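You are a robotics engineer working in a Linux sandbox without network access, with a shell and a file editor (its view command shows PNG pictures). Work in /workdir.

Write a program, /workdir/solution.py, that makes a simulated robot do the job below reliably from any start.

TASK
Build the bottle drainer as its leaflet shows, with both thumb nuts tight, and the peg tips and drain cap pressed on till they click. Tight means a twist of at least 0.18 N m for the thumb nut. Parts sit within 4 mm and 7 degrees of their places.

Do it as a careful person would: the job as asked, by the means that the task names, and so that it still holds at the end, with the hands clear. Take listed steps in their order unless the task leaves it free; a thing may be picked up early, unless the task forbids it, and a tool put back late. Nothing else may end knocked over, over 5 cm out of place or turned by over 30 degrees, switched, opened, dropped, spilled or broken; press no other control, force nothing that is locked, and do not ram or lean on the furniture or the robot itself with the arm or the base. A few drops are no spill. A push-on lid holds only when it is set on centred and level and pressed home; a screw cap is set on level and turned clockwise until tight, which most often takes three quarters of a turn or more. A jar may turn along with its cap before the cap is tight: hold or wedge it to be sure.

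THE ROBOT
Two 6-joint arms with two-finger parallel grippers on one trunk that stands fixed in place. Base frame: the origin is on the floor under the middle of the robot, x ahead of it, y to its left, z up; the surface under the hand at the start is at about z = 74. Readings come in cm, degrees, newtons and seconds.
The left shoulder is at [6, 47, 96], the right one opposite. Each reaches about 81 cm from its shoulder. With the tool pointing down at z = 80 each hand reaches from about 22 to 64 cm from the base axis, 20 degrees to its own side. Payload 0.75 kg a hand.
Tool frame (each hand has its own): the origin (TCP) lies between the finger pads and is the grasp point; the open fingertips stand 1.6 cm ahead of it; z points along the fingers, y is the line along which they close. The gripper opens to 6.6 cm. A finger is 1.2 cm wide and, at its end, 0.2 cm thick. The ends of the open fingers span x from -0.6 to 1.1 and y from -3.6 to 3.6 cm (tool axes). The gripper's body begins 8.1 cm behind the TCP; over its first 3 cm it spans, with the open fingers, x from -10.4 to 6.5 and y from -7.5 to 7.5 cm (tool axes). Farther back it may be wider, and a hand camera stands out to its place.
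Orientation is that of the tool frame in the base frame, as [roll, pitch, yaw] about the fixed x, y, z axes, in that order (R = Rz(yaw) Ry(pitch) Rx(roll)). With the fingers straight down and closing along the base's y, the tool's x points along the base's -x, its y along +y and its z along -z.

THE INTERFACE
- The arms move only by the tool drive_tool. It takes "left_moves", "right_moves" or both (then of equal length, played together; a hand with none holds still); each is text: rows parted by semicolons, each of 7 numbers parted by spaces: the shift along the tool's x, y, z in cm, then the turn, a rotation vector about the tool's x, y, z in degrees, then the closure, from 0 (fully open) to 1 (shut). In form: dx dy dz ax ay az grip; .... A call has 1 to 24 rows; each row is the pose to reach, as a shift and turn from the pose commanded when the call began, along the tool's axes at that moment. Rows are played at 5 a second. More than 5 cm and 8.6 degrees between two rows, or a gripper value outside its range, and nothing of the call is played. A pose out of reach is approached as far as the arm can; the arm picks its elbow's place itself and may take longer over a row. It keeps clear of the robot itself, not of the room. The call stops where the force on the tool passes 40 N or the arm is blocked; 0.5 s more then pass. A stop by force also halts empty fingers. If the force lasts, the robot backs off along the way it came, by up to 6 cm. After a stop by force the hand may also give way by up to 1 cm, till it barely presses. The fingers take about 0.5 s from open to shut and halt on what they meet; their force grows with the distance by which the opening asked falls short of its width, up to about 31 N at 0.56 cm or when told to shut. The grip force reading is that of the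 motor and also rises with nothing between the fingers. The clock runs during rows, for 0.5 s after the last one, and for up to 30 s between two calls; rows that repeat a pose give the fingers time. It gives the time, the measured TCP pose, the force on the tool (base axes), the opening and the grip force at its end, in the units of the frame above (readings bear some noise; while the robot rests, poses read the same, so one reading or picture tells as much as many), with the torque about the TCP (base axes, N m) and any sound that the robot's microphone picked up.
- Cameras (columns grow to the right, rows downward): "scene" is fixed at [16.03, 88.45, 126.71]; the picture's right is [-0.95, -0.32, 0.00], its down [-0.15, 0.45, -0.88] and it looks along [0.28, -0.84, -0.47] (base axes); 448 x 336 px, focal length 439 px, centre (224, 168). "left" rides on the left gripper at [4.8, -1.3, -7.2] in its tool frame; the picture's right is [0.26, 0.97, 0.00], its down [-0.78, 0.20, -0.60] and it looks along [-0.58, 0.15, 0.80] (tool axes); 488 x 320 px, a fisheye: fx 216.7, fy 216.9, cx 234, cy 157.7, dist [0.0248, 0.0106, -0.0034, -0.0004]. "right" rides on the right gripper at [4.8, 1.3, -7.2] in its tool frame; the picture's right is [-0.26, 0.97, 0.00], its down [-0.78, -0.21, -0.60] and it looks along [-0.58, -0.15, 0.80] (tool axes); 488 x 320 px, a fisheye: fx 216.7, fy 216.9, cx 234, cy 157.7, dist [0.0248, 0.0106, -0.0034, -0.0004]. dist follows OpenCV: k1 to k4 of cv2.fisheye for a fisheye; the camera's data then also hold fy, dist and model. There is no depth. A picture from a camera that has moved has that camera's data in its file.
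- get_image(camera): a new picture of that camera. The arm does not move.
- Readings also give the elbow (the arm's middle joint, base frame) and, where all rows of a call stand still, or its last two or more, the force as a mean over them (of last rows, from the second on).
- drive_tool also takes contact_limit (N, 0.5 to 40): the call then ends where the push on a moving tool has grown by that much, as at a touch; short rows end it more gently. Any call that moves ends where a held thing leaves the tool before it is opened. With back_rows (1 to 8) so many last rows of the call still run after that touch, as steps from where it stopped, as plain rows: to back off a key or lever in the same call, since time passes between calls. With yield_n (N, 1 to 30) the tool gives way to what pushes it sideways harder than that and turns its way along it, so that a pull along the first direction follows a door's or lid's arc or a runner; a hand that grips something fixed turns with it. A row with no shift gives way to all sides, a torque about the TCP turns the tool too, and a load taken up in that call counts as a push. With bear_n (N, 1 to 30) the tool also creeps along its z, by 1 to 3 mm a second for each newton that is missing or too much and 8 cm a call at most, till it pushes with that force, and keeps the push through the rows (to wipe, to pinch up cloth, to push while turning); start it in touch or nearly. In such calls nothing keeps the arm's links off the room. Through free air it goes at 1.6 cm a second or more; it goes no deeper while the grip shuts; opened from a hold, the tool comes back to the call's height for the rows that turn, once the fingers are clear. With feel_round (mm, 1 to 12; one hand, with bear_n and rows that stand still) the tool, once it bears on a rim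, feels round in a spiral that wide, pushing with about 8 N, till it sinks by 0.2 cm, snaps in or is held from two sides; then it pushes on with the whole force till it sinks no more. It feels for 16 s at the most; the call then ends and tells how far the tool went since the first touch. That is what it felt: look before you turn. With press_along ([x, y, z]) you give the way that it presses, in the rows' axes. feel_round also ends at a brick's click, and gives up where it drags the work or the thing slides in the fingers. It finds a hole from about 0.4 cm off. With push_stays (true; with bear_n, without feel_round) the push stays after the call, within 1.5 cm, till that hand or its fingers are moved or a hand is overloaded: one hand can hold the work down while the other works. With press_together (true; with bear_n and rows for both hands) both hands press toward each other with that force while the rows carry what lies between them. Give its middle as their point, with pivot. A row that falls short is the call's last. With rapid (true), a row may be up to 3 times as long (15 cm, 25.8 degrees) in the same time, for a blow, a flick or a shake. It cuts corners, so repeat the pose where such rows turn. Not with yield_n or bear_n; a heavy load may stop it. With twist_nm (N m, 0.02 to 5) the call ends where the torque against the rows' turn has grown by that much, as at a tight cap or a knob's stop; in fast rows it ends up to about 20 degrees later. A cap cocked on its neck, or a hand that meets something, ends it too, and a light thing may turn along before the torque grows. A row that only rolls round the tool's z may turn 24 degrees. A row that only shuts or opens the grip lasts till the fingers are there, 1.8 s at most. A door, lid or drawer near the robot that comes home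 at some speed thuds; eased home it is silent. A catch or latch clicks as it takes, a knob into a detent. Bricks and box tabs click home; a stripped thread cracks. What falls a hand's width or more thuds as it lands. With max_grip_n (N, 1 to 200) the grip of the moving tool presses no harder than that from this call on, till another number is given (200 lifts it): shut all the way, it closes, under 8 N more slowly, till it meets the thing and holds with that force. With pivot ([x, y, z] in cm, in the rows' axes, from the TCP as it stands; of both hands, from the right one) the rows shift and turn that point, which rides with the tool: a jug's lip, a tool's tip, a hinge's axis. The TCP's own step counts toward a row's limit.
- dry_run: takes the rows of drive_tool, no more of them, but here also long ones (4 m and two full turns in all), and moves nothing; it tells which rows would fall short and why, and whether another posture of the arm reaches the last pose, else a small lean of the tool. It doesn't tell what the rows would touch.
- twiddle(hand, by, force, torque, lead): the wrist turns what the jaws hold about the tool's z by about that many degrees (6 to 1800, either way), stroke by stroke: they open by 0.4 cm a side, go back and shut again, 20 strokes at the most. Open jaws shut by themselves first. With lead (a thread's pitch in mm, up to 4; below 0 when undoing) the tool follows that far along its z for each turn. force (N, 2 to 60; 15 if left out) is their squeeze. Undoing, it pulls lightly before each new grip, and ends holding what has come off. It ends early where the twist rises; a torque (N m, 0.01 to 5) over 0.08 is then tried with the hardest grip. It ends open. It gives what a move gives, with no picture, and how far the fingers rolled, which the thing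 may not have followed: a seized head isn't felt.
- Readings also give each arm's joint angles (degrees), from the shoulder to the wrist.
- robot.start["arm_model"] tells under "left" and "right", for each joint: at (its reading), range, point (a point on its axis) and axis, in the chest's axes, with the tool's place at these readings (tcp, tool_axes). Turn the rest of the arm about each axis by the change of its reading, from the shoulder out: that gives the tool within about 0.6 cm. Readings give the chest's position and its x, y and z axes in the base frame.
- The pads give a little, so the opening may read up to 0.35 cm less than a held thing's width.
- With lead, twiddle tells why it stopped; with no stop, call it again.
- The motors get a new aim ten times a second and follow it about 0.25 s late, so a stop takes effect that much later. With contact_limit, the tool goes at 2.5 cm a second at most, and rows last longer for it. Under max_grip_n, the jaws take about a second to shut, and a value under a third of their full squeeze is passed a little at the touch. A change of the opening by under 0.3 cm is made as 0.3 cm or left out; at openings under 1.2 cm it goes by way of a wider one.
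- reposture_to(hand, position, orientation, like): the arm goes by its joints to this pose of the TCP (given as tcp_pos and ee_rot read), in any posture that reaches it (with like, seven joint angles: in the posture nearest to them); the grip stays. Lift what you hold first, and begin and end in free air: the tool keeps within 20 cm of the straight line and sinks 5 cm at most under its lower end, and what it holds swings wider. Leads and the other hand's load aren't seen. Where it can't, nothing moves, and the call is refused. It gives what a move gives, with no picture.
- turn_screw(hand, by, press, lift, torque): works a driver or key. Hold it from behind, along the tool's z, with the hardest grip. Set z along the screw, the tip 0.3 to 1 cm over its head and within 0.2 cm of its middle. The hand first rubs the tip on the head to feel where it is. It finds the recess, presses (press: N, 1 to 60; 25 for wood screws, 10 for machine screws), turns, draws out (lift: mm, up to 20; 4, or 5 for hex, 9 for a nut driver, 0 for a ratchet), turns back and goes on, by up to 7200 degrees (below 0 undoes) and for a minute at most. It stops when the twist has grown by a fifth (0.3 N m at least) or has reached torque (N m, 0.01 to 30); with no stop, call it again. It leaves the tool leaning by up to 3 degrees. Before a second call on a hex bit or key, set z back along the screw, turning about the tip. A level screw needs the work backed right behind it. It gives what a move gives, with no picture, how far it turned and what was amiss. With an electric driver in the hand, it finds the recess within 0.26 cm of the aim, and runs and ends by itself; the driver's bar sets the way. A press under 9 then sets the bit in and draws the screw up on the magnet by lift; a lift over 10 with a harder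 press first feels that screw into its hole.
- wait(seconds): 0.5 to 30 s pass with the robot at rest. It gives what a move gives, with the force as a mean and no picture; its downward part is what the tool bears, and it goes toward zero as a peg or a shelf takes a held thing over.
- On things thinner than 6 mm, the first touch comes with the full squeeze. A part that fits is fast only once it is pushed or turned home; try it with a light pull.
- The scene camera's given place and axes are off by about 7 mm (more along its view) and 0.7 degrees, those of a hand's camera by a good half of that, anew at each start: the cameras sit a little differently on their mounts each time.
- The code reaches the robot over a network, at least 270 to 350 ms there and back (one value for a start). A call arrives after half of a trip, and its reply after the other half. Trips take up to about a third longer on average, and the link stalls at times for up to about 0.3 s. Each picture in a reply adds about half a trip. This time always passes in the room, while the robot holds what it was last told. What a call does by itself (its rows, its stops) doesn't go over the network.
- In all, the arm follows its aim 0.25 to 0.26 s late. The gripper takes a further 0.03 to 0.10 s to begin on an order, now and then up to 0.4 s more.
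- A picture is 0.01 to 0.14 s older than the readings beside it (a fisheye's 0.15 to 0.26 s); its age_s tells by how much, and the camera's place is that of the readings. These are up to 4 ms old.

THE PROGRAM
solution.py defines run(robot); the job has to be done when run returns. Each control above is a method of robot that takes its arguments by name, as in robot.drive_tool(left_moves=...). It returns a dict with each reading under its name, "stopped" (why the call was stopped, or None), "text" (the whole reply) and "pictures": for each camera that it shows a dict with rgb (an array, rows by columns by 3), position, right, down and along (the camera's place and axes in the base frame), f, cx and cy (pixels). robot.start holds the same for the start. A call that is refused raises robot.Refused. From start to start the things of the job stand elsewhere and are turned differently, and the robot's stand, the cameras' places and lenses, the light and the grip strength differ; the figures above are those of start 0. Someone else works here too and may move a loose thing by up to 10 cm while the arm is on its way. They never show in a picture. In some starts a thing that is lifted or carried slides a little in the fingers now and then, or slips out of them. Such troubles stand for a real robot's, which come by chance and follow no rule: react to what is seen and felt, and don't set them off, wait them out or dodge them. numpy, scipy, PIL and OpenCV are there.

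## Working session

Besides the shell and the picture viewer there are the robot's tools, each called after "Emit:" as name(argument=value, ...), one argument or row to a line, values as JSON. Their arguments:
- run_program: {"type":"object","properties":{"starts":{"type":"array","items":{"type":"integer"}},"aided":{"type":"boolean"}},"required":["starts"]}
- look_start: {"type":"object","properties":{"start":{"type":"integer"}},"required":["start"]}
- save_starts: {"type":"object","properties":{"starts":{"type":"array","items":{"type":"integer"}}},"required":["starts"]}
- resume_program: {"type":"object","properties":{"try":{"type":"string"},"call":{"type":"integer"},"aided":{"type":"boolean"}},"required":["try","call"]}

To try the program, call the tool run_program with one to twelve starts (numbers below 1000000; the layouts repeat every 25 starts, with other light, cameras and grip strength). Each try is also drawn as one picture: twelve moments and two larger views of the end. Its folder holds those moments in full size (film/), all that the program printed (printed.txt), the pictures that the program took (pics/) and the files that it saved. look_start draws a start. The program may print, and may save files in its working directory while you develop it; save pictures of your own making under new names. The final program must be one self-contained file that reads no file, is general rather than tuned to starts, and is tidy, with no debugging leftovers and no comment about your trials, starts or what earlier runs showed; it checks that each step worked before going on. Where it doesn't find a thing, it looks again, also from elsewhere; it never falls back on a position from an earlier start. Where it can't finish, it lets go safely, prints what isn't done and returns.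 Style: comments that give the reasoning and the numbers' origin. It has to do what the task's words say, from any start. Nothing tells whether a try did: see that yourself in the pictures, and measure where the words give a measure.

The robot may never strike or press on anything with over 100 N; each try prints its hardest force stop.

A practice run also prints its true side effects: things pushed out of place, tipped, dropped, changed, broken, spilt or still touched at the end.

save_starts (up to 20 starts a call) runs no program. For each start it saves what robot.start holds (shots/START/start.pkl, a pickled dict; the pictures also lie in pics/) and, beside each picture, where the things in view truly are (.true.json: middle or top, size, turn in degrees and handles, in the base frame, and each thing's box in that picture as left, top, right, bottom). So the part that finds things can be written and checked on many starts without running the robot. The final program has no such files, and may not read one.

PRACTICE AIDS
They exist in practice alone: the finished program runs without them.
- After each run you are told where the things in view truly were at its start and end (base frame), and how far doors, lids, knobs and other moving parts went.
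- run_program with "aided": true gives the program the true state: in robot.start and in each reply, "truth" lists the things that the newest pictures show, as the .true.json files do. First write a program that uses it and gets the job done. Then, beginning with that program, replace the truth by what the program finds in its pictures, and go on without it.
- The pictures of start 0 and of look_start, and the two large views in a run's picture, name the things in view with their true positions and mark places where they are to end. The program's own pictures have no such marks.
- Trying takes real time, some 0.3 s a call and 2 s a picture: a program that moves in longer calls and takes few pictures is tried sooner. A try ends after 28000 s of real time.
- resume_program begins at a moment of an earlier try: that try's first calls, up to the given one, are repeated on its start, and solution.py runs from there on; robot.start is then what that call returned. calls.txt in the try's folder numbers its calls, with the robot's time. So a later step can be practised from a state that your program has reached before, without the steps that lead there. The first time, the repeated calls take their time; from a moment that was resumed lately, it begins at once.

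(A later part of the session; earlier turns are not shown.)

```bash
cd /workdir && cat src/f_see.py src/g2_fallen.py
```

```text
# ---------------------------------------------------------------- seeing parts

def ramp(x, low, high):
    return np.clip((x - low) / (high - low), 0, 1)


def balance(arm, pictures, base):
    """Take the cast of light and camera out of an arm's pictures.

    The commonest tint beside the base is the mat's, and it is made that of the mat in average light.
    """
    spots = np.stack(grid(np.arange(-17, 10), np.arange(-30, 31), 0), -1) + base[:3, 3]
    spots = spots[BASE.solid.distance(apply(inv(base), spots)) > 2]
    rgb = np.concatenate([sample(p.rgb, p.pixels(spots))[sample(p.free, p.pixels(spots)) > 0.99] for p in pictures]) + 1.0
    rgb = rgb[(rgb.min(1) > 30) & (rgb.max(1) < 250)]
    warmth, levels = np.log(rgb[:, 0] / rgb[:, 2]), np.arange(-0.6, 0.6, 0.02)
    rgb = rgb[max((abs(warmth - level) < 0.05 for level in levels), key=np.sum)]
    gains = (0.97, 1, 1.04) / np.median(rgb / rgb[:, 1:2], 0)
    arm.gains = arm.gains * gains
    for picture in pictures:
        picture.rgb = balanced(picture.rgb, gains)


def likeness(rgb, colour):
    """How much pixels look like a colour, 0 to 1. The ramps lie between the parts' and their surroundings' tints."""
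    top = rgb.max(-1) + np.float32(4)  # with this pedestal, black and its noise count as grey
    r, g, b = np.moveaxis((rgb + np.float32(4)) / top[..., None], -1, 0)
    return {
        'yellow': lambda: ramp(np.minimum(r, g) - b, 0.28, 0.38) * ramp(g, 0.6, 0.7),
        'green': lambda: ramp(g - r, 0.01, 0.11) * ramp(g - b, 0.04, 0.14),
        'blue': lambda: ramp(b - r, 0.16, 0.27) * ramp(b - g, 0.03, 0.1),
        'orange': lambda: ramp(r - b, 0.5, 0.6) * ramp(r - g, 0.22, 0.3) * ramp(g - b, 0.08, 0.15),
        'red': lambda: ramp(r - g, 0.33, 0.46) * ramp(g - b, 0.18, 0.1),
        'wood': lambda: ramp(r - b, 0.14, 0.26) * ramp(r - b, 0.64, 0.54) * ramp(r - g, 0.03, 0.1),
        'mat': lambda: ramp(r - b, 0.1, 0.02) * ramp(g - r, 0.25, 0.15),
        'paper': lambda: ramp(top, 110, 150) * ramp(b, 0.62, 0.72) * ramp(g, 0.8, 0.88),
        'dark': lambda: ramp(top, 230, 180) * ramp(np.minimum(np.minimum(r, g), b), 0.45, 0.6),  # it may gleam
        'metal': lambda: ramp(np.minimum(np.minimum(r, g), b), 0.2, 0.35),
    }[colour]()


@lru_cache(32)
def standing_out(picture, colour):
    """Where a picture is grey, and darker (or for metal, brighter) than the median of the 5 cm or so round about."""
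    ratio = np.log((picture.rgb + np.float32(25)) / (cv2.medianBlur(picture.rgb, 45) + np.float32(25)))
    if colour == 'dark':
        return ramp(-ratio.max(-1), 0.1, 0.5) * likeness(picture.rgb, colour)
    grey = ramp(picture.rgb.min(-1) / (picture.rgb.max(-1) + np.float32(1)), 0.7, 0.82)
    return cv2.dilate(ramp(ratio[..., 2], 0.06, 0.2) * grey, np.ones((3, 3)))


def edge_evidence(picture, kind, T, moves, cover, slip, lenience):
    """What a picture offers for each visible edge point of a thing at T.

    Gives the point's shift in pixels under each of the small moves and under a slip of the whole picture, the
    offsets and weights of the edges near it, and whether it lies on the outline.
    """
    seen = inv(picture.camera) @ T
    edges, outline = kind.solid.edges(inv(seen)[:3, 3], norm(apply(seen, kind.solid.frames[0, :3, 3])) / 70)
    points = apply(seen, edges[:, 0])
    keep = (sample(picture.free, picture.project(points)) > 0.99) & (norm(points) > 4)  # nearer, small errors loom large
    for solid in (cover, picture.other_arm and Solid(picture.other_arm)):
        if solid:
            keep &= ~solid.hides(apply(T, edges[:, 0] + 0.1 * edges[:, 2]), picture.camera[:3, 3])
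    if keep.sum() < 6:
        return None
    edges, outline = edges[keep], outline[keep]
    at, along, normal = project_edges(picture, seen, edges)
    J = np.c_[((picture.pixels(apply(moves @ T, edges[:, 0])) - at) * normal).sum(-1).T / 1e-3, slip * normal]
    image = cv2.GaussianBlur(picture.rgb.astype(np.float32), (0, 0), 0.5)
    slope, offsets = slopes(image, at, along, normal, min(2.5 * norm(J).max() + 1, 45))
    height, place = peaks(norm(slope), offsets)
    inside, outside = (at[:, None] + (place + k)[..., None] * normal[:, None] for k in (-1.3, 1.8))
    free = (sample(picture.free, inside) > 0.99) & (sample(picture.free, outside) > 0.99)
    inside, outside = sample(image, inside), sample(image, outside)
    own, beyond = likeness(inside, kind.colour), likeness(outside, kind.colour)
    fits = own * np.where(outline[:, None], 1 - (0.6 if kind.colour not in ('dark', 'metal') else 0) * beyond, beyond)
    fits = lenience + (1 - lenience) * fits
    weight = ramp(height / (norm(inside + outside) / 2 + 40), 0.012, 0.06) * fits * free
    best = np.argsort(-weight * np.exp(-0.5 * (place / (2 * norm(J)[:, None] + 1)) ** 2), axis=1)[:, :6]
    return J, np.take_along_axis(place, best, 1), np.take_along_axis(weight, best, 1), outline


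DRAWS = np.random.default_rng(0).standard_normal((1200, 6))


def fit_thing(kind, T, pictures, sizes, pivot=None, cover=None, slip=1.0, lenience=0.35):
    """Fit a thing's pose to its edges. It may be off T by sizes (3 shifts, 3 turns) in the frame pivot.

    Shade and glare spoil colours, so an edge of the wrong colour still counts by lenience. Gives the pose, the
    share of its outline that was met, and the covariance left of the six numbers.
    """
    pivot = T if pivot is None else pivot
    sizes, riding = np.maximum(sizes, 1e-4), inv(pivot) @ T
    off, doubt, share = np.zeros(6), np.diag(sizes ** 2), 0
    for scale in (1, 0.4, 0.1):
        moves = pivot @ pose(off + 1e-3 * np.diag(sizes * scale)) @ inv(pivot @ pose(off))
        found = [e for p in pictures if (e := edge_evidence(p, kind, T, moves, cover, slip, lenience))]
        if not found:
            return T, 0, doubt
        J = np.concatenate([np.c_[e[0][:, :6], np.kron(np.eye(len(found))[k], e[0][:, 6:])]
                            for k, e in enumerate(found)])
        place, weight, outline = (np.concatenate([e[k] for e in found]) for k in (1, 2, 3))
        home = np.r_[-off / sizes / scale, np.zeros(J.shape[1] - 6)]
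        stiff = 3 * np.r_[[scale ** 2] * 6, np.ones(J.shape[1] - 6)]  # neighbouring points err together

        def climb(x, spread):
            for spread in np.geomspace(spread, 0.8, 7):
                met = weight * np.exp(-0.5 * ((place - (J @ x)[:, None]) / spread) ** 2)
                best = np.arange(len(J)), met.argmax(1)
                H = J.T @ (J * met[best][:, None]) / spread ** 2 + np.diag(stiff)
                x = np.linalg.solve(H, J.T @ (met[best] * place[best]) / spread ** 2 + stiff * home)
            return met[best].sum() - 0.5 * stiff @ (x - home) ** 2, x, met[best], H

        spread = np.clip(0.35 * np.median(norm(J)), 1.5, 5)
        starts = np.zeros((1, J.shape[1]))
        if scale > 0.2:  # try many poses on some of the points, and climb from the best of them
            some = slice(None, None, len(J) // 150 + 1)
            misses = np.float32(DRAWS @ J[some, :6].T)[..., None] - np.float32(place[some])
            met = (np.float32(weight[some]) / (1 + (misses / np.float32(spread)) ** 2)).max(-1).mean(-1)
            draws = DRAWS[np.argsort(0.002 * (DRAWS ** 2).sum(1) - met)[:7]]
            starts = np.r_[starts, np.pad(draws, ((0, 0), (0, J.shape[1] - 6)))]
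        _, x, met, H = max((climb(start, spread) for start in starts), key=lambda result: result[0])
        off = off + x[:6] * sizes * scale
        T, share = pivot @ pose(off) @ riding, met[outline].sum() / max(outline.sum(), 12)
        doubt = 3 * inv(H)[:6, :6] * np.outer(sizes, sizes) * scale ** 2
    return T, share, doubt


class PlanView:
    """What several pictures show at one height over a patch of the table, from above: rows x, columns y."""
    CELL = 0.3

    def __init__(self, pictures, middle, half, height):
        self.pictures, self.corner, self.height = pictures, np.asarray(middle[:2]) - half, height
        x, y = np.mgrid[0:2 * half[0]:self.CELL, 0:2 * half[1]:self.CELL] + self.corner[:, None, None]
        self.points = points = np.dstack([x, y, 0 * x + TABLE + height])
        self.rgb, self.seen = [], []
        for picture in pictures:
            pixels = picture.pixels(points)
            steep = unit(points - picture.camera[:3, 3])[..., 2] < -0.5
            self.rgb.append(sample(picture.rgb, pixels))
            self.seen.append((sample(picture.free, pixels) > 0.99) & steep)
        self.rgb, self.seen = np.array(self.rgb), np.array(self.seen)
        self.count = self.seen.sum(0)

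    def votes(self, colour, anywhere=False):
        """The share of the pictures that show a colour in each cell.

        A dark nut may gleam as bright as the mat or vanish in a shadow, so for it the black dot of its hole counts.
        Where a part without colour may lie anywhere, all counts that stands out from what is round it.
        """
        if anywhere and colour in ('dark', 'metal'):
            shown = [sample(standing_out(p, colour), p.pixels(self.points)) for p in self.pictures]
        elif colour == 'dark':
            ring = cv2.circle(np.zeros((9, 9), np.uint8), (4, 4), 4, 1)
            levels = (picture.brightness(0.7) for picture in self.pictures)
            shown = [ramp(sample(cv2.dilate(cv2.erode(level, ring) - level, np.ones((5, 5))), p.pixels(self.points)), 0.08, 0.3)
                     for p, level in zip(self.pictures, levels)]
        else:
            shown = [likeness(rgb, colour) for rgb in self.rgb]
        return np.float32((shown * self.seen).sum(0) / (self.count + 0.3))

    def matches(self, colour, solid, yaws, count):
        """The best places, apart from each other, for a solid's section at this height: (score, pose)."""
        reach = int((norm(solid.frames[:, :2, 3]) + norm(solid.halves)).max() / self.CELL) + 5
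        x, y = np.mgrid[-reach:reach + 1, -reach:reach + 1] * self.CELL
        votes, scores = np.pad(self.votes(colour), reach, 'edge'), []
        for yaw in yaws:
            gap = solid.distance(apply(turn('z', -yaw), np.dstack([x, y, 0 * x + self.height])), 2.0)
            inside, around = gap < 0.12, (gap > 0.4) & (gap < 1.3)
            template = np.float32(inside / inside.sum() - around / around.sum())
            scores.append(cv2.matchTemplate(votes, template, cv2.TM_CCORR))
        score, which = np.max(scores, 0), np.argmax(scores, 0)
        cells = np.argwhere((score == ndimage.maximum_filter(score, 11)) & (score > 0.1))
        found = [(score[i, j], flat(*(self.corner + self.CELL * np.array([i, j])), yaws[which[i, j]])) for i, j in cells]
        return sorted(found, key=lambda match: -match[0])[:count]
# ---------------------------------------------------------------- fallen parts
# A part that has fallen may lie any way up, and aslant on other things. A wire hoop is mostly too thin to be found so.

def wobble(kind):
    """How far a fallen part's pose may be off: 0.3 cm, and the turns that move its farthest points by 0.4 cm."""
    reach = [(norm(np.cross(kind.balls[:, :3], axis)) + kind.balls[:, 3]).max() for axis in np.eye(3)]
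    return np.r_[0.3, 0.3, 0.3, np.minimum(np.degrees(0.4 / np.array(reach)), 12)]


def hole_depth(T, height, side, pictures):
    """How much darker than its surroundings the middle of a small part's top (side 1) or foot (-1) is seen."""
    face, ring = T @ shift(0, 0, height), turn('z', np.arange(0, 360, 30))[:, :3, 0]
    facing = [p for p in nearest(pictures, face[:3, 3], 6) if between(p.camera[:3, 3] - face[:3, 3], side * T[:3, 2]) < 65]
    levels = [sample(p.brightness(0.5), p.pixels(apply(face, np.r_[0.65 * ring, 0.15 * ring]))) for p in facing]
    return np.clip(np.mean([np.median(level[:12]) - level[12:].min() for level in levels] or [0.1]), 0, 0.3)


def strewn(kind, pictures, middle, half, known):
    """Likely poses of a kind in a patch of the table, best first, apart from each other and from the known solid.

    Plan views at many heights are stacked; poses are scattered over the cells that look like the part, and then
    shaken so as to cover more such cells and leave fewer of them close by.
    """
    layer, stack = 0.5, []
    for height in np.arange(0, 9.1, layer):
        view = PlanView(pictures, middle, half, height)
        stack.append(view.votes(kind.colour, anywhere=True) * (view.count > 1) * (known.distance(np.maximum(view.points, (-999, -999, TABLE + 0.5)), 1.0) > 0.4))
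    stack, cell = np.dstack(stack), np.array([view.CELL, view.CELL, layer])
    corner, dice = np.r_[view.corner, TABLE], np.random.default_rng(0)
    centre = kind.height / 2 * EZ
    cloud = dice.choice(kind.balls[:, :3], 4000) + dice.normal(0, 0.7, (4000, 3))
    gap = (FILLED_BOX if kind is BOX else kind.solid).distance(cloud)
    points = np.r_[cloud[gap < -0.05][:50], cloud[gap > 0.8][:50]] - centre

    def score(T):
        seen = ndimage.map_coordinates(stack, np.moveaxis((apply(T, points) - corner) / cell, -1, 0), order=0)
        return seen[..., :50].mean(-1) - 0.7 * seen[..., 50:].mean(-1)

    count, weights = 10000, stack.ravel().astype(float) ** 6 + 1e-12
    cells = np.transpose(np.unravel_index(dice.choice(stack.size, count, p=weights / weights.sum()), stack.shape))
    quarter_turns = turn('x', 90 * dice.integers(0, 4, count)) @ turn('z', 90 * dice.integers(0, 2, count))
    T = (shift(corner + cell * cells) @ turn('z', dice.uniform(0, 360, count)) @ quarter_turns
         @ shift(-dice.choice(points[:50], count)))
    for scale, count in zip(np.geomspace(3, 0.4, 40), np.geomspace(500, 60, 40).astype(int)):
        T = T[np.argsort(-score(T))[:count]]
        tried = T @ pose(dice.normal(0, scale, (8, count, 6)) * wobble(kind) * np.linspace(0, 1.5, 8)[:, None, None])
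        T = tried[score(tried).argmax(0), np.arange(count)]
    found = []
    for each in T[np.argsort(-score(T))]:
        if score(each) > 0.15 and all(norm((each - other)[:3, 3]) > 1.5 for other in found):
            found.append(each)
    return [each @ shift(-centre) for each in found[:4]]


def ways_up(kind, T):
    """Poses that a part roughly found at T could have, seeing that it looks much the same in them."""
    middle = shift(0, 0, kind.height / 2)
    if kind in SMALL:
        yaw, tilt = grid(np.arange(0, 360, 45), (40, 90, 140))
        return shift(apply(T, middle[:3, 3])) @ turn('z', np.r_[0, 0, yaw]) @ turn('y', np.r_[0, 180, tilt]) @ inv(middle)
    if kind is BAR:  # its faces are alike, and it does not stay on an edge
        return T @ middle @ turn('x', np.arange(-50, 51, 25) - heading(T[2, 2:0:-1])) @ inv(middle)
    turns = {POST: turn('x', np.array([[0], [180]])) @ turn('z', np.array([0, 30, 60])),
             BOX: turn('x', np.arange(0, 360, 90))}.get(kind, turn('x', np.array([0, 180])))
    return T @ middle @ turns.reshape(-1, 4, 4) @ inv(middle)


def fit_fallen(kind, rough, pictures, cover):
    """The best fit of a part that lies roughly at a pose, and its merit.

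    A small part's outline is much the same whichever way it lies. Its hole tells its ends apart, and a cap or tip
    is the more likely to lie on an end or on its side.
    """
    pictures, fits = nearest(pictures, apply(rough, kind.height / 2 * EZ), 6), []
    for guess in ways_up(kind, rough):
        T, share, _ = fit_thing(kind, guess, pictures, wobble(kind), guess @ shift(0, 0, kind.height / 2), cover, lenience=0.1)
        if kind is NUT:
            share += 0.1 * (T[2, 2] > 0.5 and has_hole(T, pictures)) - 0.15  # shadows fit it fairly well, too
        elif kind in SMALL:
            share += 0.5 * (hole_depth(T, 0, -1, pictures) - hole_depth(T, kind.height, 1, pictures))
            share -= 0.06 * (abs(wrap(between(T[:3, 2], EZ), 90)) > 12)
        fits.append((at_rest(kind, T), share))
    ALL.append(fits)  # DEV
    return max(fits, key=lambda fit: fit[1])


def at_rest(kind, T):
    """A fitted pose made level, and set on the table or on the tray's floor, if it is nearly so."""
    side = T[:3, abs(T[2, :3]).argmax()]
    up = side * np.sign(side[2]) if kind.period or abs(T[2, 2]) > 0.7 else EZ - T[2, 2] * T[:3, 2]
    level = righted(up, apply(T, kind.height / 2 * EZ)) @ T
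    for ground in (TABLE, TABLE + FLOOR):
        if abs(kind.lowest(level) - ground) < 0.3 and kind.lowest(level) - kind.lowest(T) < 0.3:
            return shift(0, 0, ground - kind.lowest(level)) @ level
    return T


def find_fallen(scene, kind, pictures, near):
    """The pose of a part that lies any way up, round a point or else anywhere on the mat; None if none is seen."""
    known, leaflet_foot = scene.pieces(), block(2.5, 23, 0, 10, scene.leaflet)
    for middle, half in ((near, np.array([14, 14])), (scene.mat[:2, 3], MAT.solid.halves[0, :2] + (4, 6))):
        fits = [fit_fallen(kind, guess, pictures, Solid(known))
                for guess in strewn(kind, pictures, middle, half, Solid(known + scene.room() + [leaflet_foot]))]
        T, merit = max(fits, key=lambda fit: fit[1], default=(None, 0))
        say('fallen', kind.name, merit, T is not None and apply(T, kind.height / 2 * EZ))  # DEV
        if merit > 1.6 * sure(kind):  # among so many poses, chance does better than usual
            return T
    return None
```

```bash
cd /workdir && cat src/g_scene.py src/h_rig.py
```

```text
# ---------------------------------------------------------------- the scene

class Thing:
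    """A thing on the table; place is its pose on the base once it is fitted, origin where it was last taken from."""

    def __init__(self, kind, T, holder=None):
        self.kind, self.pose, self.origin, self.holder, self.place = kind, T, T, holder, None
        self.turned = 0  # how far a nut has been turned on its stud

    def fallen(self):
        """Whether it lies loose in another way than it comes in the kit."""
        return self.pose is not None and self.holder is self.place is None and norm(self.pose[2] - (0, 0, 1, TABLE)) > 0.2

    def middle(self):
        return apply(self.pose, self.kind.height / 2 * EZ)

    def play(self):
        """How far it may be off its known pose: shifted on the table, or leaning in its holder."""
        if self.fallen():
            return 0.5 * wobble(self.kind)
        return np.array((0.15, 0.15, 0.03, 1.5, 1, 1) if self.holder else (0.3, 0.3, 0.03, 0, 0, 3))


# For each kind that lies about loose: how many the leaflet lists, and the height at which it is looked for.
LOOSE = {BOX: (1, 6), DIVIDER: (1, 6), BAR: (1, 0.8), CAP: (1, 1.3), TIP: (4, 1.3), NUT: (2, 1.4)}
COUNTS = {PEG: 4, POST: 2, HOOP: 4, **{kind: count for kind, (count, _) in LOOSE.items()}}
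FLAT_SIZES, SEATED_SIZES = np.array([0.4, 0.4, 0.03, 0, 0, 5]), np.array([0.1, 0.1, 0.4, 2, 2, 1])


def sure(kind):
    """The share of an outline that must be met. Chance gives up to 0.25, or 0.35 where no colour tells."""
    return {'metal': 0.45, 'dark': 0.35, 'wood': 0.15}.get(kind.colour, 0.27)


def nearest(pictures, point, count):
    """The pictures that show a point from nearest."""
    showing = [p for p in pictures if sample(p.free, p.pixels(point)) > 0.99]
    return sorted(showing, key=lambda p: norm(p.camera[:3, 3] - point))[:count]


def has_hole(T, pictures):
    """Whether a nut's black hole shows: in log brightness it lies 0.3 or more under all the top, a shadow 0.02."""
    top, ring = T @ shift(NUT.height * EZ), turn('z', np.arange(0, 360, 30))[:, :3, 0]
    levels = [sample(p.brightness(0.5), p.pixels(apply(top, [0.9 * ring, 0.15 * ring]))) for p in nearest(pictures, top[:3, 3], 6)]
    return np.median([rim.min() - hole.min() for rim, hole in levels] or [0]) > 0.13


class Scene:
    """What stands where. The kit lies on a mat; whatever is beside or behind the mat is kept clear of as a whole."""

    def __init__(self):
        self.base, self.mat, self.leaflet = Thing(BASE, None), None, None
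        self.things, self.missing = [self.base], []

    def of(self, kind):
        return [thing for thing in self.things if thing.kind is kind]

    def built(self):
        return [self.base] + [thing for thing in self.things if thing.place is not None]

    def pieces(self, but=()):
        return [piece for thing in self.things if thing not in but and thing.pose is not None
                for piece in thing.kind.solid.at(thing.pose)]

    def room(self):
        """The table, the robot's trunk, and the space kept for other people's things."""
        pieces = [block(200, 200, 0, TABLE)] + TRUNK.pieces
        if self.mat is None:  # until the survey is done, all is taken to be as tall as the posts
            return pieces + [block(200, 200, 0, TABLE + 19)]
        depth, width, _ = MAT.solid.halves[0]
        return pieces + [block(40, 30, 0, 10.5, self.mat @ shift(0, side * (width + 37), 0)) for side in (-1, 1)] + [
            block(20, 30, 0, 24, self.mat @ shift(depth + 11, -width - 36.5, 0)),  # the next kit's tap, far right
            block(20, 30, 0, 34, self.mat @ shift(depth + 25, -width - 29, 0)),  # and its leaflet
            block(40, 30, 0, 20, self.mat @ shift(0, -width - 53, 0)),
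            block(10, 100, 0, 60, self.mat @ shift(depth + 30, 0, 0)),
            block(10, 21.7, 0, 36, self.leaflet @ turn('y', 15) @ shift(10, 0, 0))]  # our leaflet leans back

    def move_base(self, T):
        self.base.pose = T
        for thing in self.things:
            if thing.place is not None:
                thing.pose = T @ thing.place

    def mount(self, thing, place):
        thing.place, thing.pose, thing.holder, thing.turned = place, self.base.pose @ place, None, 0

    def fitted(self, kind, place):
        """The parts of a kind that are fitted at a place, over it or under it."""
        return [thing for thing in self.of(kind) if thing.place is not None and norm((thing.place - place)[:2, 3]) < 1]

    def loose_at(self, kind, place):
        """The parts of a kind that stand in or over a place without counting as fitted."""
        return [thing for thing in self.of(kind) if thing.place is None and thing.pose is not None
                and thing.pose[2, 2] > 0.95 and norm((thing.pose - self.base.pose @ place)[:2, 3]) < 0.6]

    def is_free(self, kind, T):
        """Whether a thing at T would stand on or just by the mat, and not inside another."""
        middle = apply(T, min(kind.height / 2, 6) * EZ)
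        in_base = (abs(apply(inv(self.base.pose), middle)[:2]) < RIM[2]).all()
        return ((abs(middle - self.mat[:3, 3])[:2] < MAT.solid.halves[0, :2] + (0 if kind is RACK else (11, 6))).all()
                and not in_base and Solid(self.pieces()).distance(middle) > 0.7
                and Solid(self.room()[1:]).distance(middle) > -0.5)

    def fits(self, kind, guesses, pictures, sizes):
        """Poses of a kind that the pictures bear out near the guesses, best first."""
        cover = Solid(self.pieces())

        def fit(T):
            return fit_thing(kind, T, nearest(pictures, apply(T, 0.7 * kind.height * EZ), 6), sizes, cover=cover, lenience=0)

        fits = sorted(map(fit, guesses), key=lambda fit: -fit[1])
        if kind in (RACK, BOX) and fits and fits[0][1] < 0.55:  # a rectangle also fits crosswise, with one corner right
            step = np.ptp(kind.solid.halves[0, :2])
            fits += map(fit, fits[0][0] @ shift(*grid((-step, step), (-step, step)), 0) @ turn('z', 90))
        return [T for T, share, _ in sorted(fits, key=lambda fit: -fit[1])
                if share > sure(kind) and (kind is not NUT or has_hole(T, pictures))]

    def gather(self, kind, guesses, pictures, sizes, holder=None):
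        """Take the best fits of a kind into the scene, until there are as many as the leaflet lists."""
        for T in self.fits(kind, guesses, pictures, sizes):
            if self.lacks(kind) and self.is_free(kind, T):
                self.things.append(Thing(kind, T, holder))

    def lacks(self, kind):
        return len(self.of(kind)) < COUNTS[kind]

    def review(self, pictures, near):
        """Bring the loose things round a point up to date, and forget those that the pictures do not bear out."""
        for thing in list(self.things):
            if thing.kind in COUNTS and thing.place is None and thing.pose is not None and norm((thing.middle() - near)[:2]) < 14:
                self.things.remove(thing)
                self.missing.append(thing)
        for thing in list(self.missing):
            seats = [self.base.pose @ place for place in HANDLING[thing.kind].places if not self.fitted(thing.kind, place)]
            for T in (self.fits(thing.kind, [thing.pose], pictures, thing.play())
                      or self.fits(thing.kind, seats, pictures, SEATED_SIZES)):  # it may have slipped into its seat
                if self.lacks(thing.kind) and all(t.pose is None or norm((t.pose - T)[:3, 3]) > 1.5 for t in self.of(thing.kind)):
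                    thing.pose = T
                    self.missing.remove(thing)
                    self.things.append(thing)

    def survey(self, pictures):
        """Find in the pictures whatever is not yet known."""
        if self.mat is None:
            view = PlanView(pictures, self.base.pose[:2, 3] - (6, 0), (34, 54), 0)
            self.mat = view.matches('mat', MAT.solid, [0], 1)[0][1]
            self.find_leaflet(pictures)
        views = lru_cache(lambda height: PlanView(pictures, self.mat[:2, 3] + (3, 0), MAT.solid.halves[0, :2] + (9, 8), height))

        def guesses(kind, height, count, solid=None):
            yaws = np.arange(0, kind.period or 1, 3 if kind is BAR else 6)
            found = views(height).matches(kind.colour, solid or kind.solid, yaws, 60)
            return [T for _, T in found if self.is_free(kind, T)][:count]

        if self.lacks(PEG) and len(pegs := np.array([T[:3, 3] for T in guesses(PEG, 6, 4)])) == 4:
            # Pegs and posts stand in 2 x 3 holes, 6 cm apart, so their rack lies one of four ways under the pegs.
            yaws = heading(pegs[0] - pegs.mean(0)) + np.arange(45, 360, 90)
            holes = shift(*grid((-6, 0, 6), (-3, 3))[::-1], 0.4)
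            self.find_rack(flat(*pegs.mean(0)[:2], yaws) @ shift(0, 3, 0), pictures,
                           {PEG: (holes[:4], (0.2, 0.2, 0.03, 1.5, 1.5, 0)),
                            POST: (holes[4:], (0.15, 0.15, 0.03, 1.2, 1.2, 2))})
        if self.lacks(HOOP):  # the hoops stand 4.2 cm apart and lean either way
            self.find_rack(guesses(RACK, 2.3, 6), pictures,
                           {HOOP: (shift(0, 4.2 * np.arange(-1.5, 2), 0.35), (0.15, 0.2, 0.03, 7, 0.5, 1))})
        for kind, (count, height) in LOOSE.items():
            if kind is DIVIDER and self.lacks(kind):  # it leans a little in a slotted stand, half a cm over the table
                self.gather(kind, [T @ shift(0, 0, 0.5) for T in guesses(kind, height, 2)], pictures,
                            FLAT_SIZES + (0, 0, 0, 0.5, 3, 0))
                for divider in self.of(kind):
                    divider.holder = Thing(STAND, flat(*divider.pose[:2, 3], heading(divider.pose[:3, 1]) - 90))
                    self.things.append(divider.holder)
            elif self.lacks(kind):
                look = {BOX: FILLED_BOX, NUT: Solid([rod(0.3, 0, 2)])}.get(kind)
                self.gather(kind, guesses(kind, height, count + 3, look), pictures, FLAT_SIZES * (2 if kind is BOX else 1))

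    def find_leaflet(self, pictures):
        """The leaflet's foot is the straight line behind the mat across which paper begins most sharply."""
        view = PlanView(pictures, self.mat[:2, 3] + (27, 3), (9, 32), 0)
        paper, best = view.votes('paper'), 0
        middle = (view.points * paper[..., None]).sum((0, 1)) / (paper.sum() + 1e-9)
        self.leaflet = self.mat @ shift(21, 0, 0)
        for yaw in range(-16, 17):
            T = flat(*middle[:2], yaw)
            strips = np.maximum(2 * apply(inv(T), view.points)[..., 0] + 60, 0).astype(int).ravel()
            rise = np.bincount(strips, np.gradient(paper, axis=0).ravel())
            if rise.max() > best:
                best, self.leaflet = rise.max(), T @ shift(rise.argmax() / 2 - 30, 0, 0)
        # Along that line, its 42 cm lie where most paper and least else is seen.
        behind, along, _ = np.moveaxis(apply(inv(self.leaflet), view.points), -1, 0)
        strip, offsets = (abs(behind - 1.3) < 0.7) & (view.count > 0), np.arange(-10, 10, 0.25)
        scores = (abs(along[strip] - offsets[:, None]) < 21.3) @ (paper[strip] - 0.3)
        self.leaflet = self.leaflet @ shift(0, offsets[scores.argmax()], 0)

    def find_rack(self, guesses, pictures, contents):
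        """Wood on wood shows badly, so a rack counts as found only with all that stands in it."""
        known = self.things
        for T in self.fits(RACK, guesses, pictures, 2 * FLAT_SIZES):
            rack = Thing(RACK, T)
            self.things = known + [rack]
            for kind, (places, sizes) in contents.items():
                self.gather(kind, T @ places, pictures, sizes, rack)
            if not any(map(self.lacks, contents)):
                return
        self.things = known
# ---------------------------------------------------------------- moving and looking

GAZE = unit(np.array([-0.27, 0, 1]))  # from the camera to the free part of its picture, just past the fingertips
FINE = 3, 3, 2, 1.5, 1, 0.8  # spreads for a fit of the base from a good guess
BASE_FOUND = 0.5  # true fits of the base meet 0.5 to 0.9 of its edges, false ones under 0.45


def displacement(a, b):
    """About how far the base's ends move from one of its poses to another."""
    return norm(six(inv(a) @ b) * (1, 1, 0, 0, 0, 0.25))


class Rig:
    """Both arms in the scene: free ways for them, and pictures that keep them calibrated."""

    def __init__(self, robot):
        self.robot = robot
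        self.arms = [Arm(robot, 'left'), Arm(robot, 'right')]
        self.scene = Scene()
        self.sightings, self.stands = [], []
        self.whim, self.dice = 0.0, np.random.default_rng(1)  # after a failure, chance varies the views and the grasps

    def other(self, arm):
        return self.arms[arm is self.arms[0]]

    def obstacles(self, arm=None, but=()):
        """All that an arm could meet; without an arm, all but the arms."""
        pieces = self.scene.room() + self.scene.pieces(but)
        if arm:
            other = self.other(arm)
            pieces += other.pieces()
            if other.held and other.held not in but:
                pieces += other.held.kind.solid.at(other.part())
        return Solid(pieces)

    @staticmethod
    def clearance(arm, path, solid, width, kind=None, grasp=None):
        centres, radii = arm.balls(path, width, kind, grasp)
        return solid.distance(centres, 4.0, radii).min(1)

    def find_way(self, arm, goal, margin):
        """Joint angles that lead to the goal, directly or out, across and in, closer together near things."""
        solid, ends = self.obstacles(arm), np.array([arm.goal, goal])
        bulk = max(arm.width, OPENING * (1 - arm.closure)), arm.held and arm.held.kind, arm.grasp
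        at_ends = self.clearance(arm, ends, solid, *bulk)
        if at_ends[1] < -0.3:
            return None

        def leg(a, b):
            path = np.linspace(a, b, int(span(a, b) / 1.2) + 2)
            gap = self.clearance(arm, path, solid, *bulk)
            needed = np.minimum((at_ends - 0.15 + 0.08 * min(margin, 2) * span(path[:, None], ends)).min(1), margin)
            return np.c_[path, gap] if (gap >= needed).all() and (arm.slack(path) >= min(arm.slack(ends).min(), 0) - 1).all() else None

        def wriggle(way):
            """Steps of 1 cm out of a nook, each to where there is most room and height."""
            for count in range(1, 37):
                q = way[-1, :6] + unit(DRAWS[count * 25:][:100]) / LEVERS
                merit = self.clearance(arm, q, solid, *bulk) + 0.1 * arm.tool(q)[:, 2, 3] + np.minimum(arm.slack(q), 0)
                if (step := leg(way[-1, :6], q[merit.argmax()])) is None:
                    return
                way = np.r_[way, step[1:]]
                if count % 12 == 0:
                    yield way

        def exits(q):
            yield leg(q, q)
            if margin < 1:
                yield from wriggle(leg(q, q))
            for rise in (4, 9, 15, 23):
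                straight = np.clip(arm.solve(shift(rise * EZ) @ arm.tool(q)), JOINT_LOW, JOINT_HIGH)
                swung = q - (0, np.degrees(rise / norm(arm.tool(q)[:3, 3] - arm.shoulder)), 0, 0, 0, 0)
                back = np.clip(arm.solve(arm.tool(q) @ shift(-rise * EZ)), JOINT_LOW, JOINT_HIGH)
                aslant = arm.solve(shift(apply(turn('z', np.arange(0, 360, 60)), (3 + rise / 3, 0, rise))) @ arm.tool(q))
                ways = [leg(q, end) for end in (straight, swung, back)]
                if all(way is None for way in ways):
                    ways = [leg(q, end) for end in aslant]
                yield from (way for way in ways if way is not None)

        way = leg(*ends)
        if way is None:
            pairs = sorted(product(exits(ends[0]), exits(ends[1])),
                           key=lambda pair: 1.2 * sum(map(len, pair)) + span(pair[0][-1, :6], pair[1][-1, :6]))
            way = next((np.r_[up, across, down[::-1]] for up, down in pairs
                        if (across := leg(up[-1, :6], down[-1, :6])) is not None), None)
        if way is None:
            return None
        # The arm cuts corners by a part of a row's length, so rows are no longer than the room to spare.
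        return spaced(way[:, :6], span(way[1:, :6], way[:-1, :6]) / np.clip(1.3 * way[1:, 6], 1, 5))

    def travel(self, arm, goal, rest=0, alone=False):
        """Bring an arm to joint angles by a free way, if need be by way of home or after sending the other one there."""
        other = self.other(arm)
        way = self.find_way(arm, goal, 3.5) if arm.held else None  # a part may come to hang lower than it was taken
        way = self.find_way(arm, goal, 2.0) if way is None else way
        if way is None and not alone and not other.held and span(other.goal, self.home(other)) > 3:
            for margin in (2.0, 0.6, 0.15):
                if (aside := self.find_way(other, self.home(other), margin)) is not None:
                    other.follow(aside)
                    way = self.find_way(arm, goal, 2.0)
                    break
        for margin in (0.6, 0.15):
            way = self.find_way(arm, goal, margin) if way is None else way
        if way is not None:
            arm.follow(way, rest)
        elif min(span(arm.goal, self.home(arm)), span(goal, self.home(arm))) > 3:
            self.travel(arm, self.home(arm), 0, alone)
            self.travel(arm, goal, rest, alone)
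        else:
            raise Failed('no free way for the %s arm' % arm.side)

    @staticmethod
    def home(arm):
        """Before its own shoulder and high up, where an arm is in nobody's way."""
        return arm.solve(shift(33, 50 * arm.sign, 106) @ attitude(0, 0, 0))

    def make_room(self, arm, path, *bulk):
        """Send the other arm home unless it is well clear of this one along a path."""
        other = self.other(arm)
        if self.clearance(arm, np.array(path), Solid(other.pieces()), *bulk).min() < 3:
            self.travel(other, self.home(other))

    def snap(self, arm, searching=False, anywhere=False):
        """Take a picture. If the base shows in it, it corrects the calibration and the camera's own pose.

        Unless searching, the step in hand was planned for the base where it stood, and fails if that has moved.
        """
        latest = max((each.reply for each in self.arms), key=lambda reply: reply['t'])
        for each in self.arms:
            each.read(latest)
        scene, picture = self.scene, Picture(arm)
        picture.free = free_pixels(picture)
        picture.other_arm, picture.other_q = self.other(arm).pieces(), self.other(arm).q
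        if arm.closure == 0:
            arm.view = picture
        held = [piece for each in self.arms if each.held for piece in each.held.kind.solid.at(each.part())]
        cover, before = Solid(scene.pieces([scene.base]) + held + picture.other_arm), scene.base.pose
        if anywhere:
            T, share, information = spot_base(picture)
        else:
            guess, seek = inv(picture.camera) @ before, seek_base if scene.mat is None else chase_base
            hidden = partial(Solid(cover.at(inv(before))).hides, margin=0.15)
            T, share, information = fit_base(picture, guess, FINE, hidden)
            if 0 <= share < BASE_FOUND and (sought := seek(picture, guess, hidden))[1] > max(share + 0.1, BASE_FOUND):
                T, share, information = sought
        if share > (BASE_FOUND + 0.05 if anywhere else 0.3) and (scene.mat is None or is_telling(T, information)):
            picture.share, found = share, picture.camera @ T
            if not self.stands or scene.mat is not None and share > BASE_FOUND and displacement(before, found) > 0.6:
                self.stands.append(np.r_[found[:2, 3], heading(found[:3, 0])])
            picture.sighting = T, sighting_weights(information)
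            self.sightings.append((arm, picture.q, len(self.stands) - 1, *picture.sighting))
            calibrate(self.arms, self.sightings, self.stands)
            scene.move_base(flat(*self.stands[-1]))
            if not searching and displacement(before, scene.base.pose) > 2:
                raise Failed('the base has been moved')
        self.settle([picture])
        return picture

    def settle(self, pictures):
        """Bring the cameras' poses up to date with the calibration, and each in line with its own view of the base."""
        for picture in pictures:
            picture.camera = picture.arm.tool(picture.q) @ picture.arm.eye()
            if picture.sighting:
                seen, weights = picture.sighting
                miss = six(inv(picture.camera) @ self.scene.base.pose @ inv(seen))
                if norm(weights @ miss) < 15:
                    picture.camera = picture.camera @ pose(MODEL_NOISE ** 2 * (weights.T @ weights @ miss))

    def base_touched(self):
        """The base lies loose, so after each touch its stand is measured anew."""
        self.stands.append(self.stands[-1].copy())

    def look_down(self, arm, x, y, roll, tilt=0, swing=0, height=98):
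        """Look at a spot of the table from above all things, leaning as far as the reach asks for."""
        x, y, roll = (x, y, roll) + self.whim * self.dice.uniform(-1, 1, 3) * (4, 4, 20)
        spot = np.array([x, y, TABLE])
        R = attitude(np.arange(tilt, 85, 3), heading(spot - arm.shoulder) + swing, roll)
        gaze, eye = apply(R, GAZE), apply(R, arm.eye()[:3, 3])
        T = shift(spot - eye - gaze * (height + eye[:, 2:] - TABLE) / np.maximum(-gaze[:, 2:], 0.2)) @ R
        q = arm.solve(T)
        good = (arm.slack(q) > 2) & (T[:, 0, 3] > 22) & (self.clearance(arm, q, self.obstacles(), OPENING) > 2)
        if good.any():
            self.make_room(arm, q[good][:1], OPENING)
            self.travel(arm, q[good][0], rest=2)
        return good.any()

    def survey(self):
        """Find the base, calibrate both arms on it from many postures, and find the parts in the same pictures."""
        pictures = []
        for arm in self.arms:
            arm.reposture(self.home(arm))
            arm.goal = arm.q
        for arm in self.arms:
            s = arm.sign
            for x, y, roll, height in ((56, 0, 0, 106), (52, 6, -70, 102), (52, 6, 70, 102)):
                self.look_down(arm, x, s * y, s * roll, height=height)
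                pictures.append(self.snap(arm, searching=True, anywhere=True))
            if not any(sighting[0] is arm for sighting in self.sightings):
                raise Failed('the base was not found')
            x0, y0, _ = self.stands[0]
            for x, y, roll, tilt, swing in (
                    (-4, 10, 140, 0, 0), (-24, 12, 100, 0, 0), (-22, 36, 60, 0, 0), (0, 34, 90, 0, 0),
                    (12, 30, 10, 0, 0), (12, 8, 20, 0, 0), (-5, 8, 0, 30, 35), (-12, 4, 0, 0, 0),
                    (-26, 14, 0, 0, 0), (-20, 36, 0, 10, 0), (-4, 30, -20, 20, 0), (6, 32, -80, 0, 0),
                    (-5, 8, -30, 30, -35), (-14, 20, -90, 0, 0), (-4, 10, -140, 0, 0), (10, 6, -120, 0, 0)):
                if self.look_down(arm, x0 + x, y0 + s * y, s * roll, tilt, s * swing):
                    pictures.append(self.snap(arm, searching=True))
            self.travel(arm, self.home(arm))
        self.settle(pictures)
        for arm in self.arms:
            balance(arm, [picture for picture in pictures if picture.arm is arm], self.scene.base.pose)
        self.scene.survey(pictures)
        self.pictures = pictures  # DEV

    def observe(self, arm, points, earlier=(), busy=(), but=()):
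        """A close picture of some points, from as far round from the earlier pictures' sides as can be.

        The hand keeps clear of the pieces in busy as well: where the other arm is going to be.
        """
        def told(cameras, like, open_view=1):
            """A view tells a point's place across its line of sight, if 1.5 cm all round the point are in the picture."""
            around = (points + 1.5 * np.r_[np.eye(3), -np.eye(3)][:, None]).reshape(-1, 3)
            free = sample(like.free, like.project(apply(inv(cameras), around))).reshape(len(cameras), 6, -1)
            sight = cameras[:, None, :3, 3] - points
            across = np.eye(3) - unit(sight)[..., None] * unit(sight)[..., None, :]
            return across * (open_view * free.mean(1) * 20 / np.maximum(norm(sight), 10))[..., None, None] ** 2

        middle = points.mean(0)
        tilt, swing, roll, distance = grid(np.arange(0, 76, 15), np.arange(-100, 101, 20), np.arange(-135, 136, 45),
                                           (20, 25, 32, 42))
        R = attitude(tilt, heading(middle - arm.shoulder) + swing, roll)
        tools = shift(middle - distance[:, None] * apply(R, GAZE) - apply(R, arm.eye()[:3, 3])) @ R
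        q, cameras = arm.solve(tools), tools @ arm.eye()
        q, cameras = (each[(arm.slack(q) > 2) & (cameras[:, 2, 3] > TABLE + 14)] for each in (q, cameras))
        eyes, solid = cameras[:, :3, 3], self.obstacles(arm)
        shown = np.transpose([~self.obstacles(arm, but).hides(eyes, point) for point in points])
        known = told(cameras, arm.view, shown) + sum(told(picture.camera[None], picture) for picture in earlier)
        cost = (np.log(np.trace(inv(known + 0.05 * np.eye(3)), axis1=2, axis2=3)) - shown).mean(1)
        cost += 0.003 * span(q, arm.goal) + sum(ramp(norm(eyes - picture.camera[:3, 3]), 8, 0) for picture in earlier)
        q = q[np.argsort(cost + 0.3 * self.whim * self.dice.random(len(q)))]
        free = ((self.clearance(arm, q, solid, OPENING) > 3)
                & (self.clearance(arm, q, Solid(self.other(arm).pieces() + list(busy)), OPENING) > 3))
        if not free.any():
            raise Failed('no place to look from')
        arm.jaws(OPENING, rows=0)
        self.travel(arm, q[free][0], rest=2, alone=True)
        return self.snap(arm)
```

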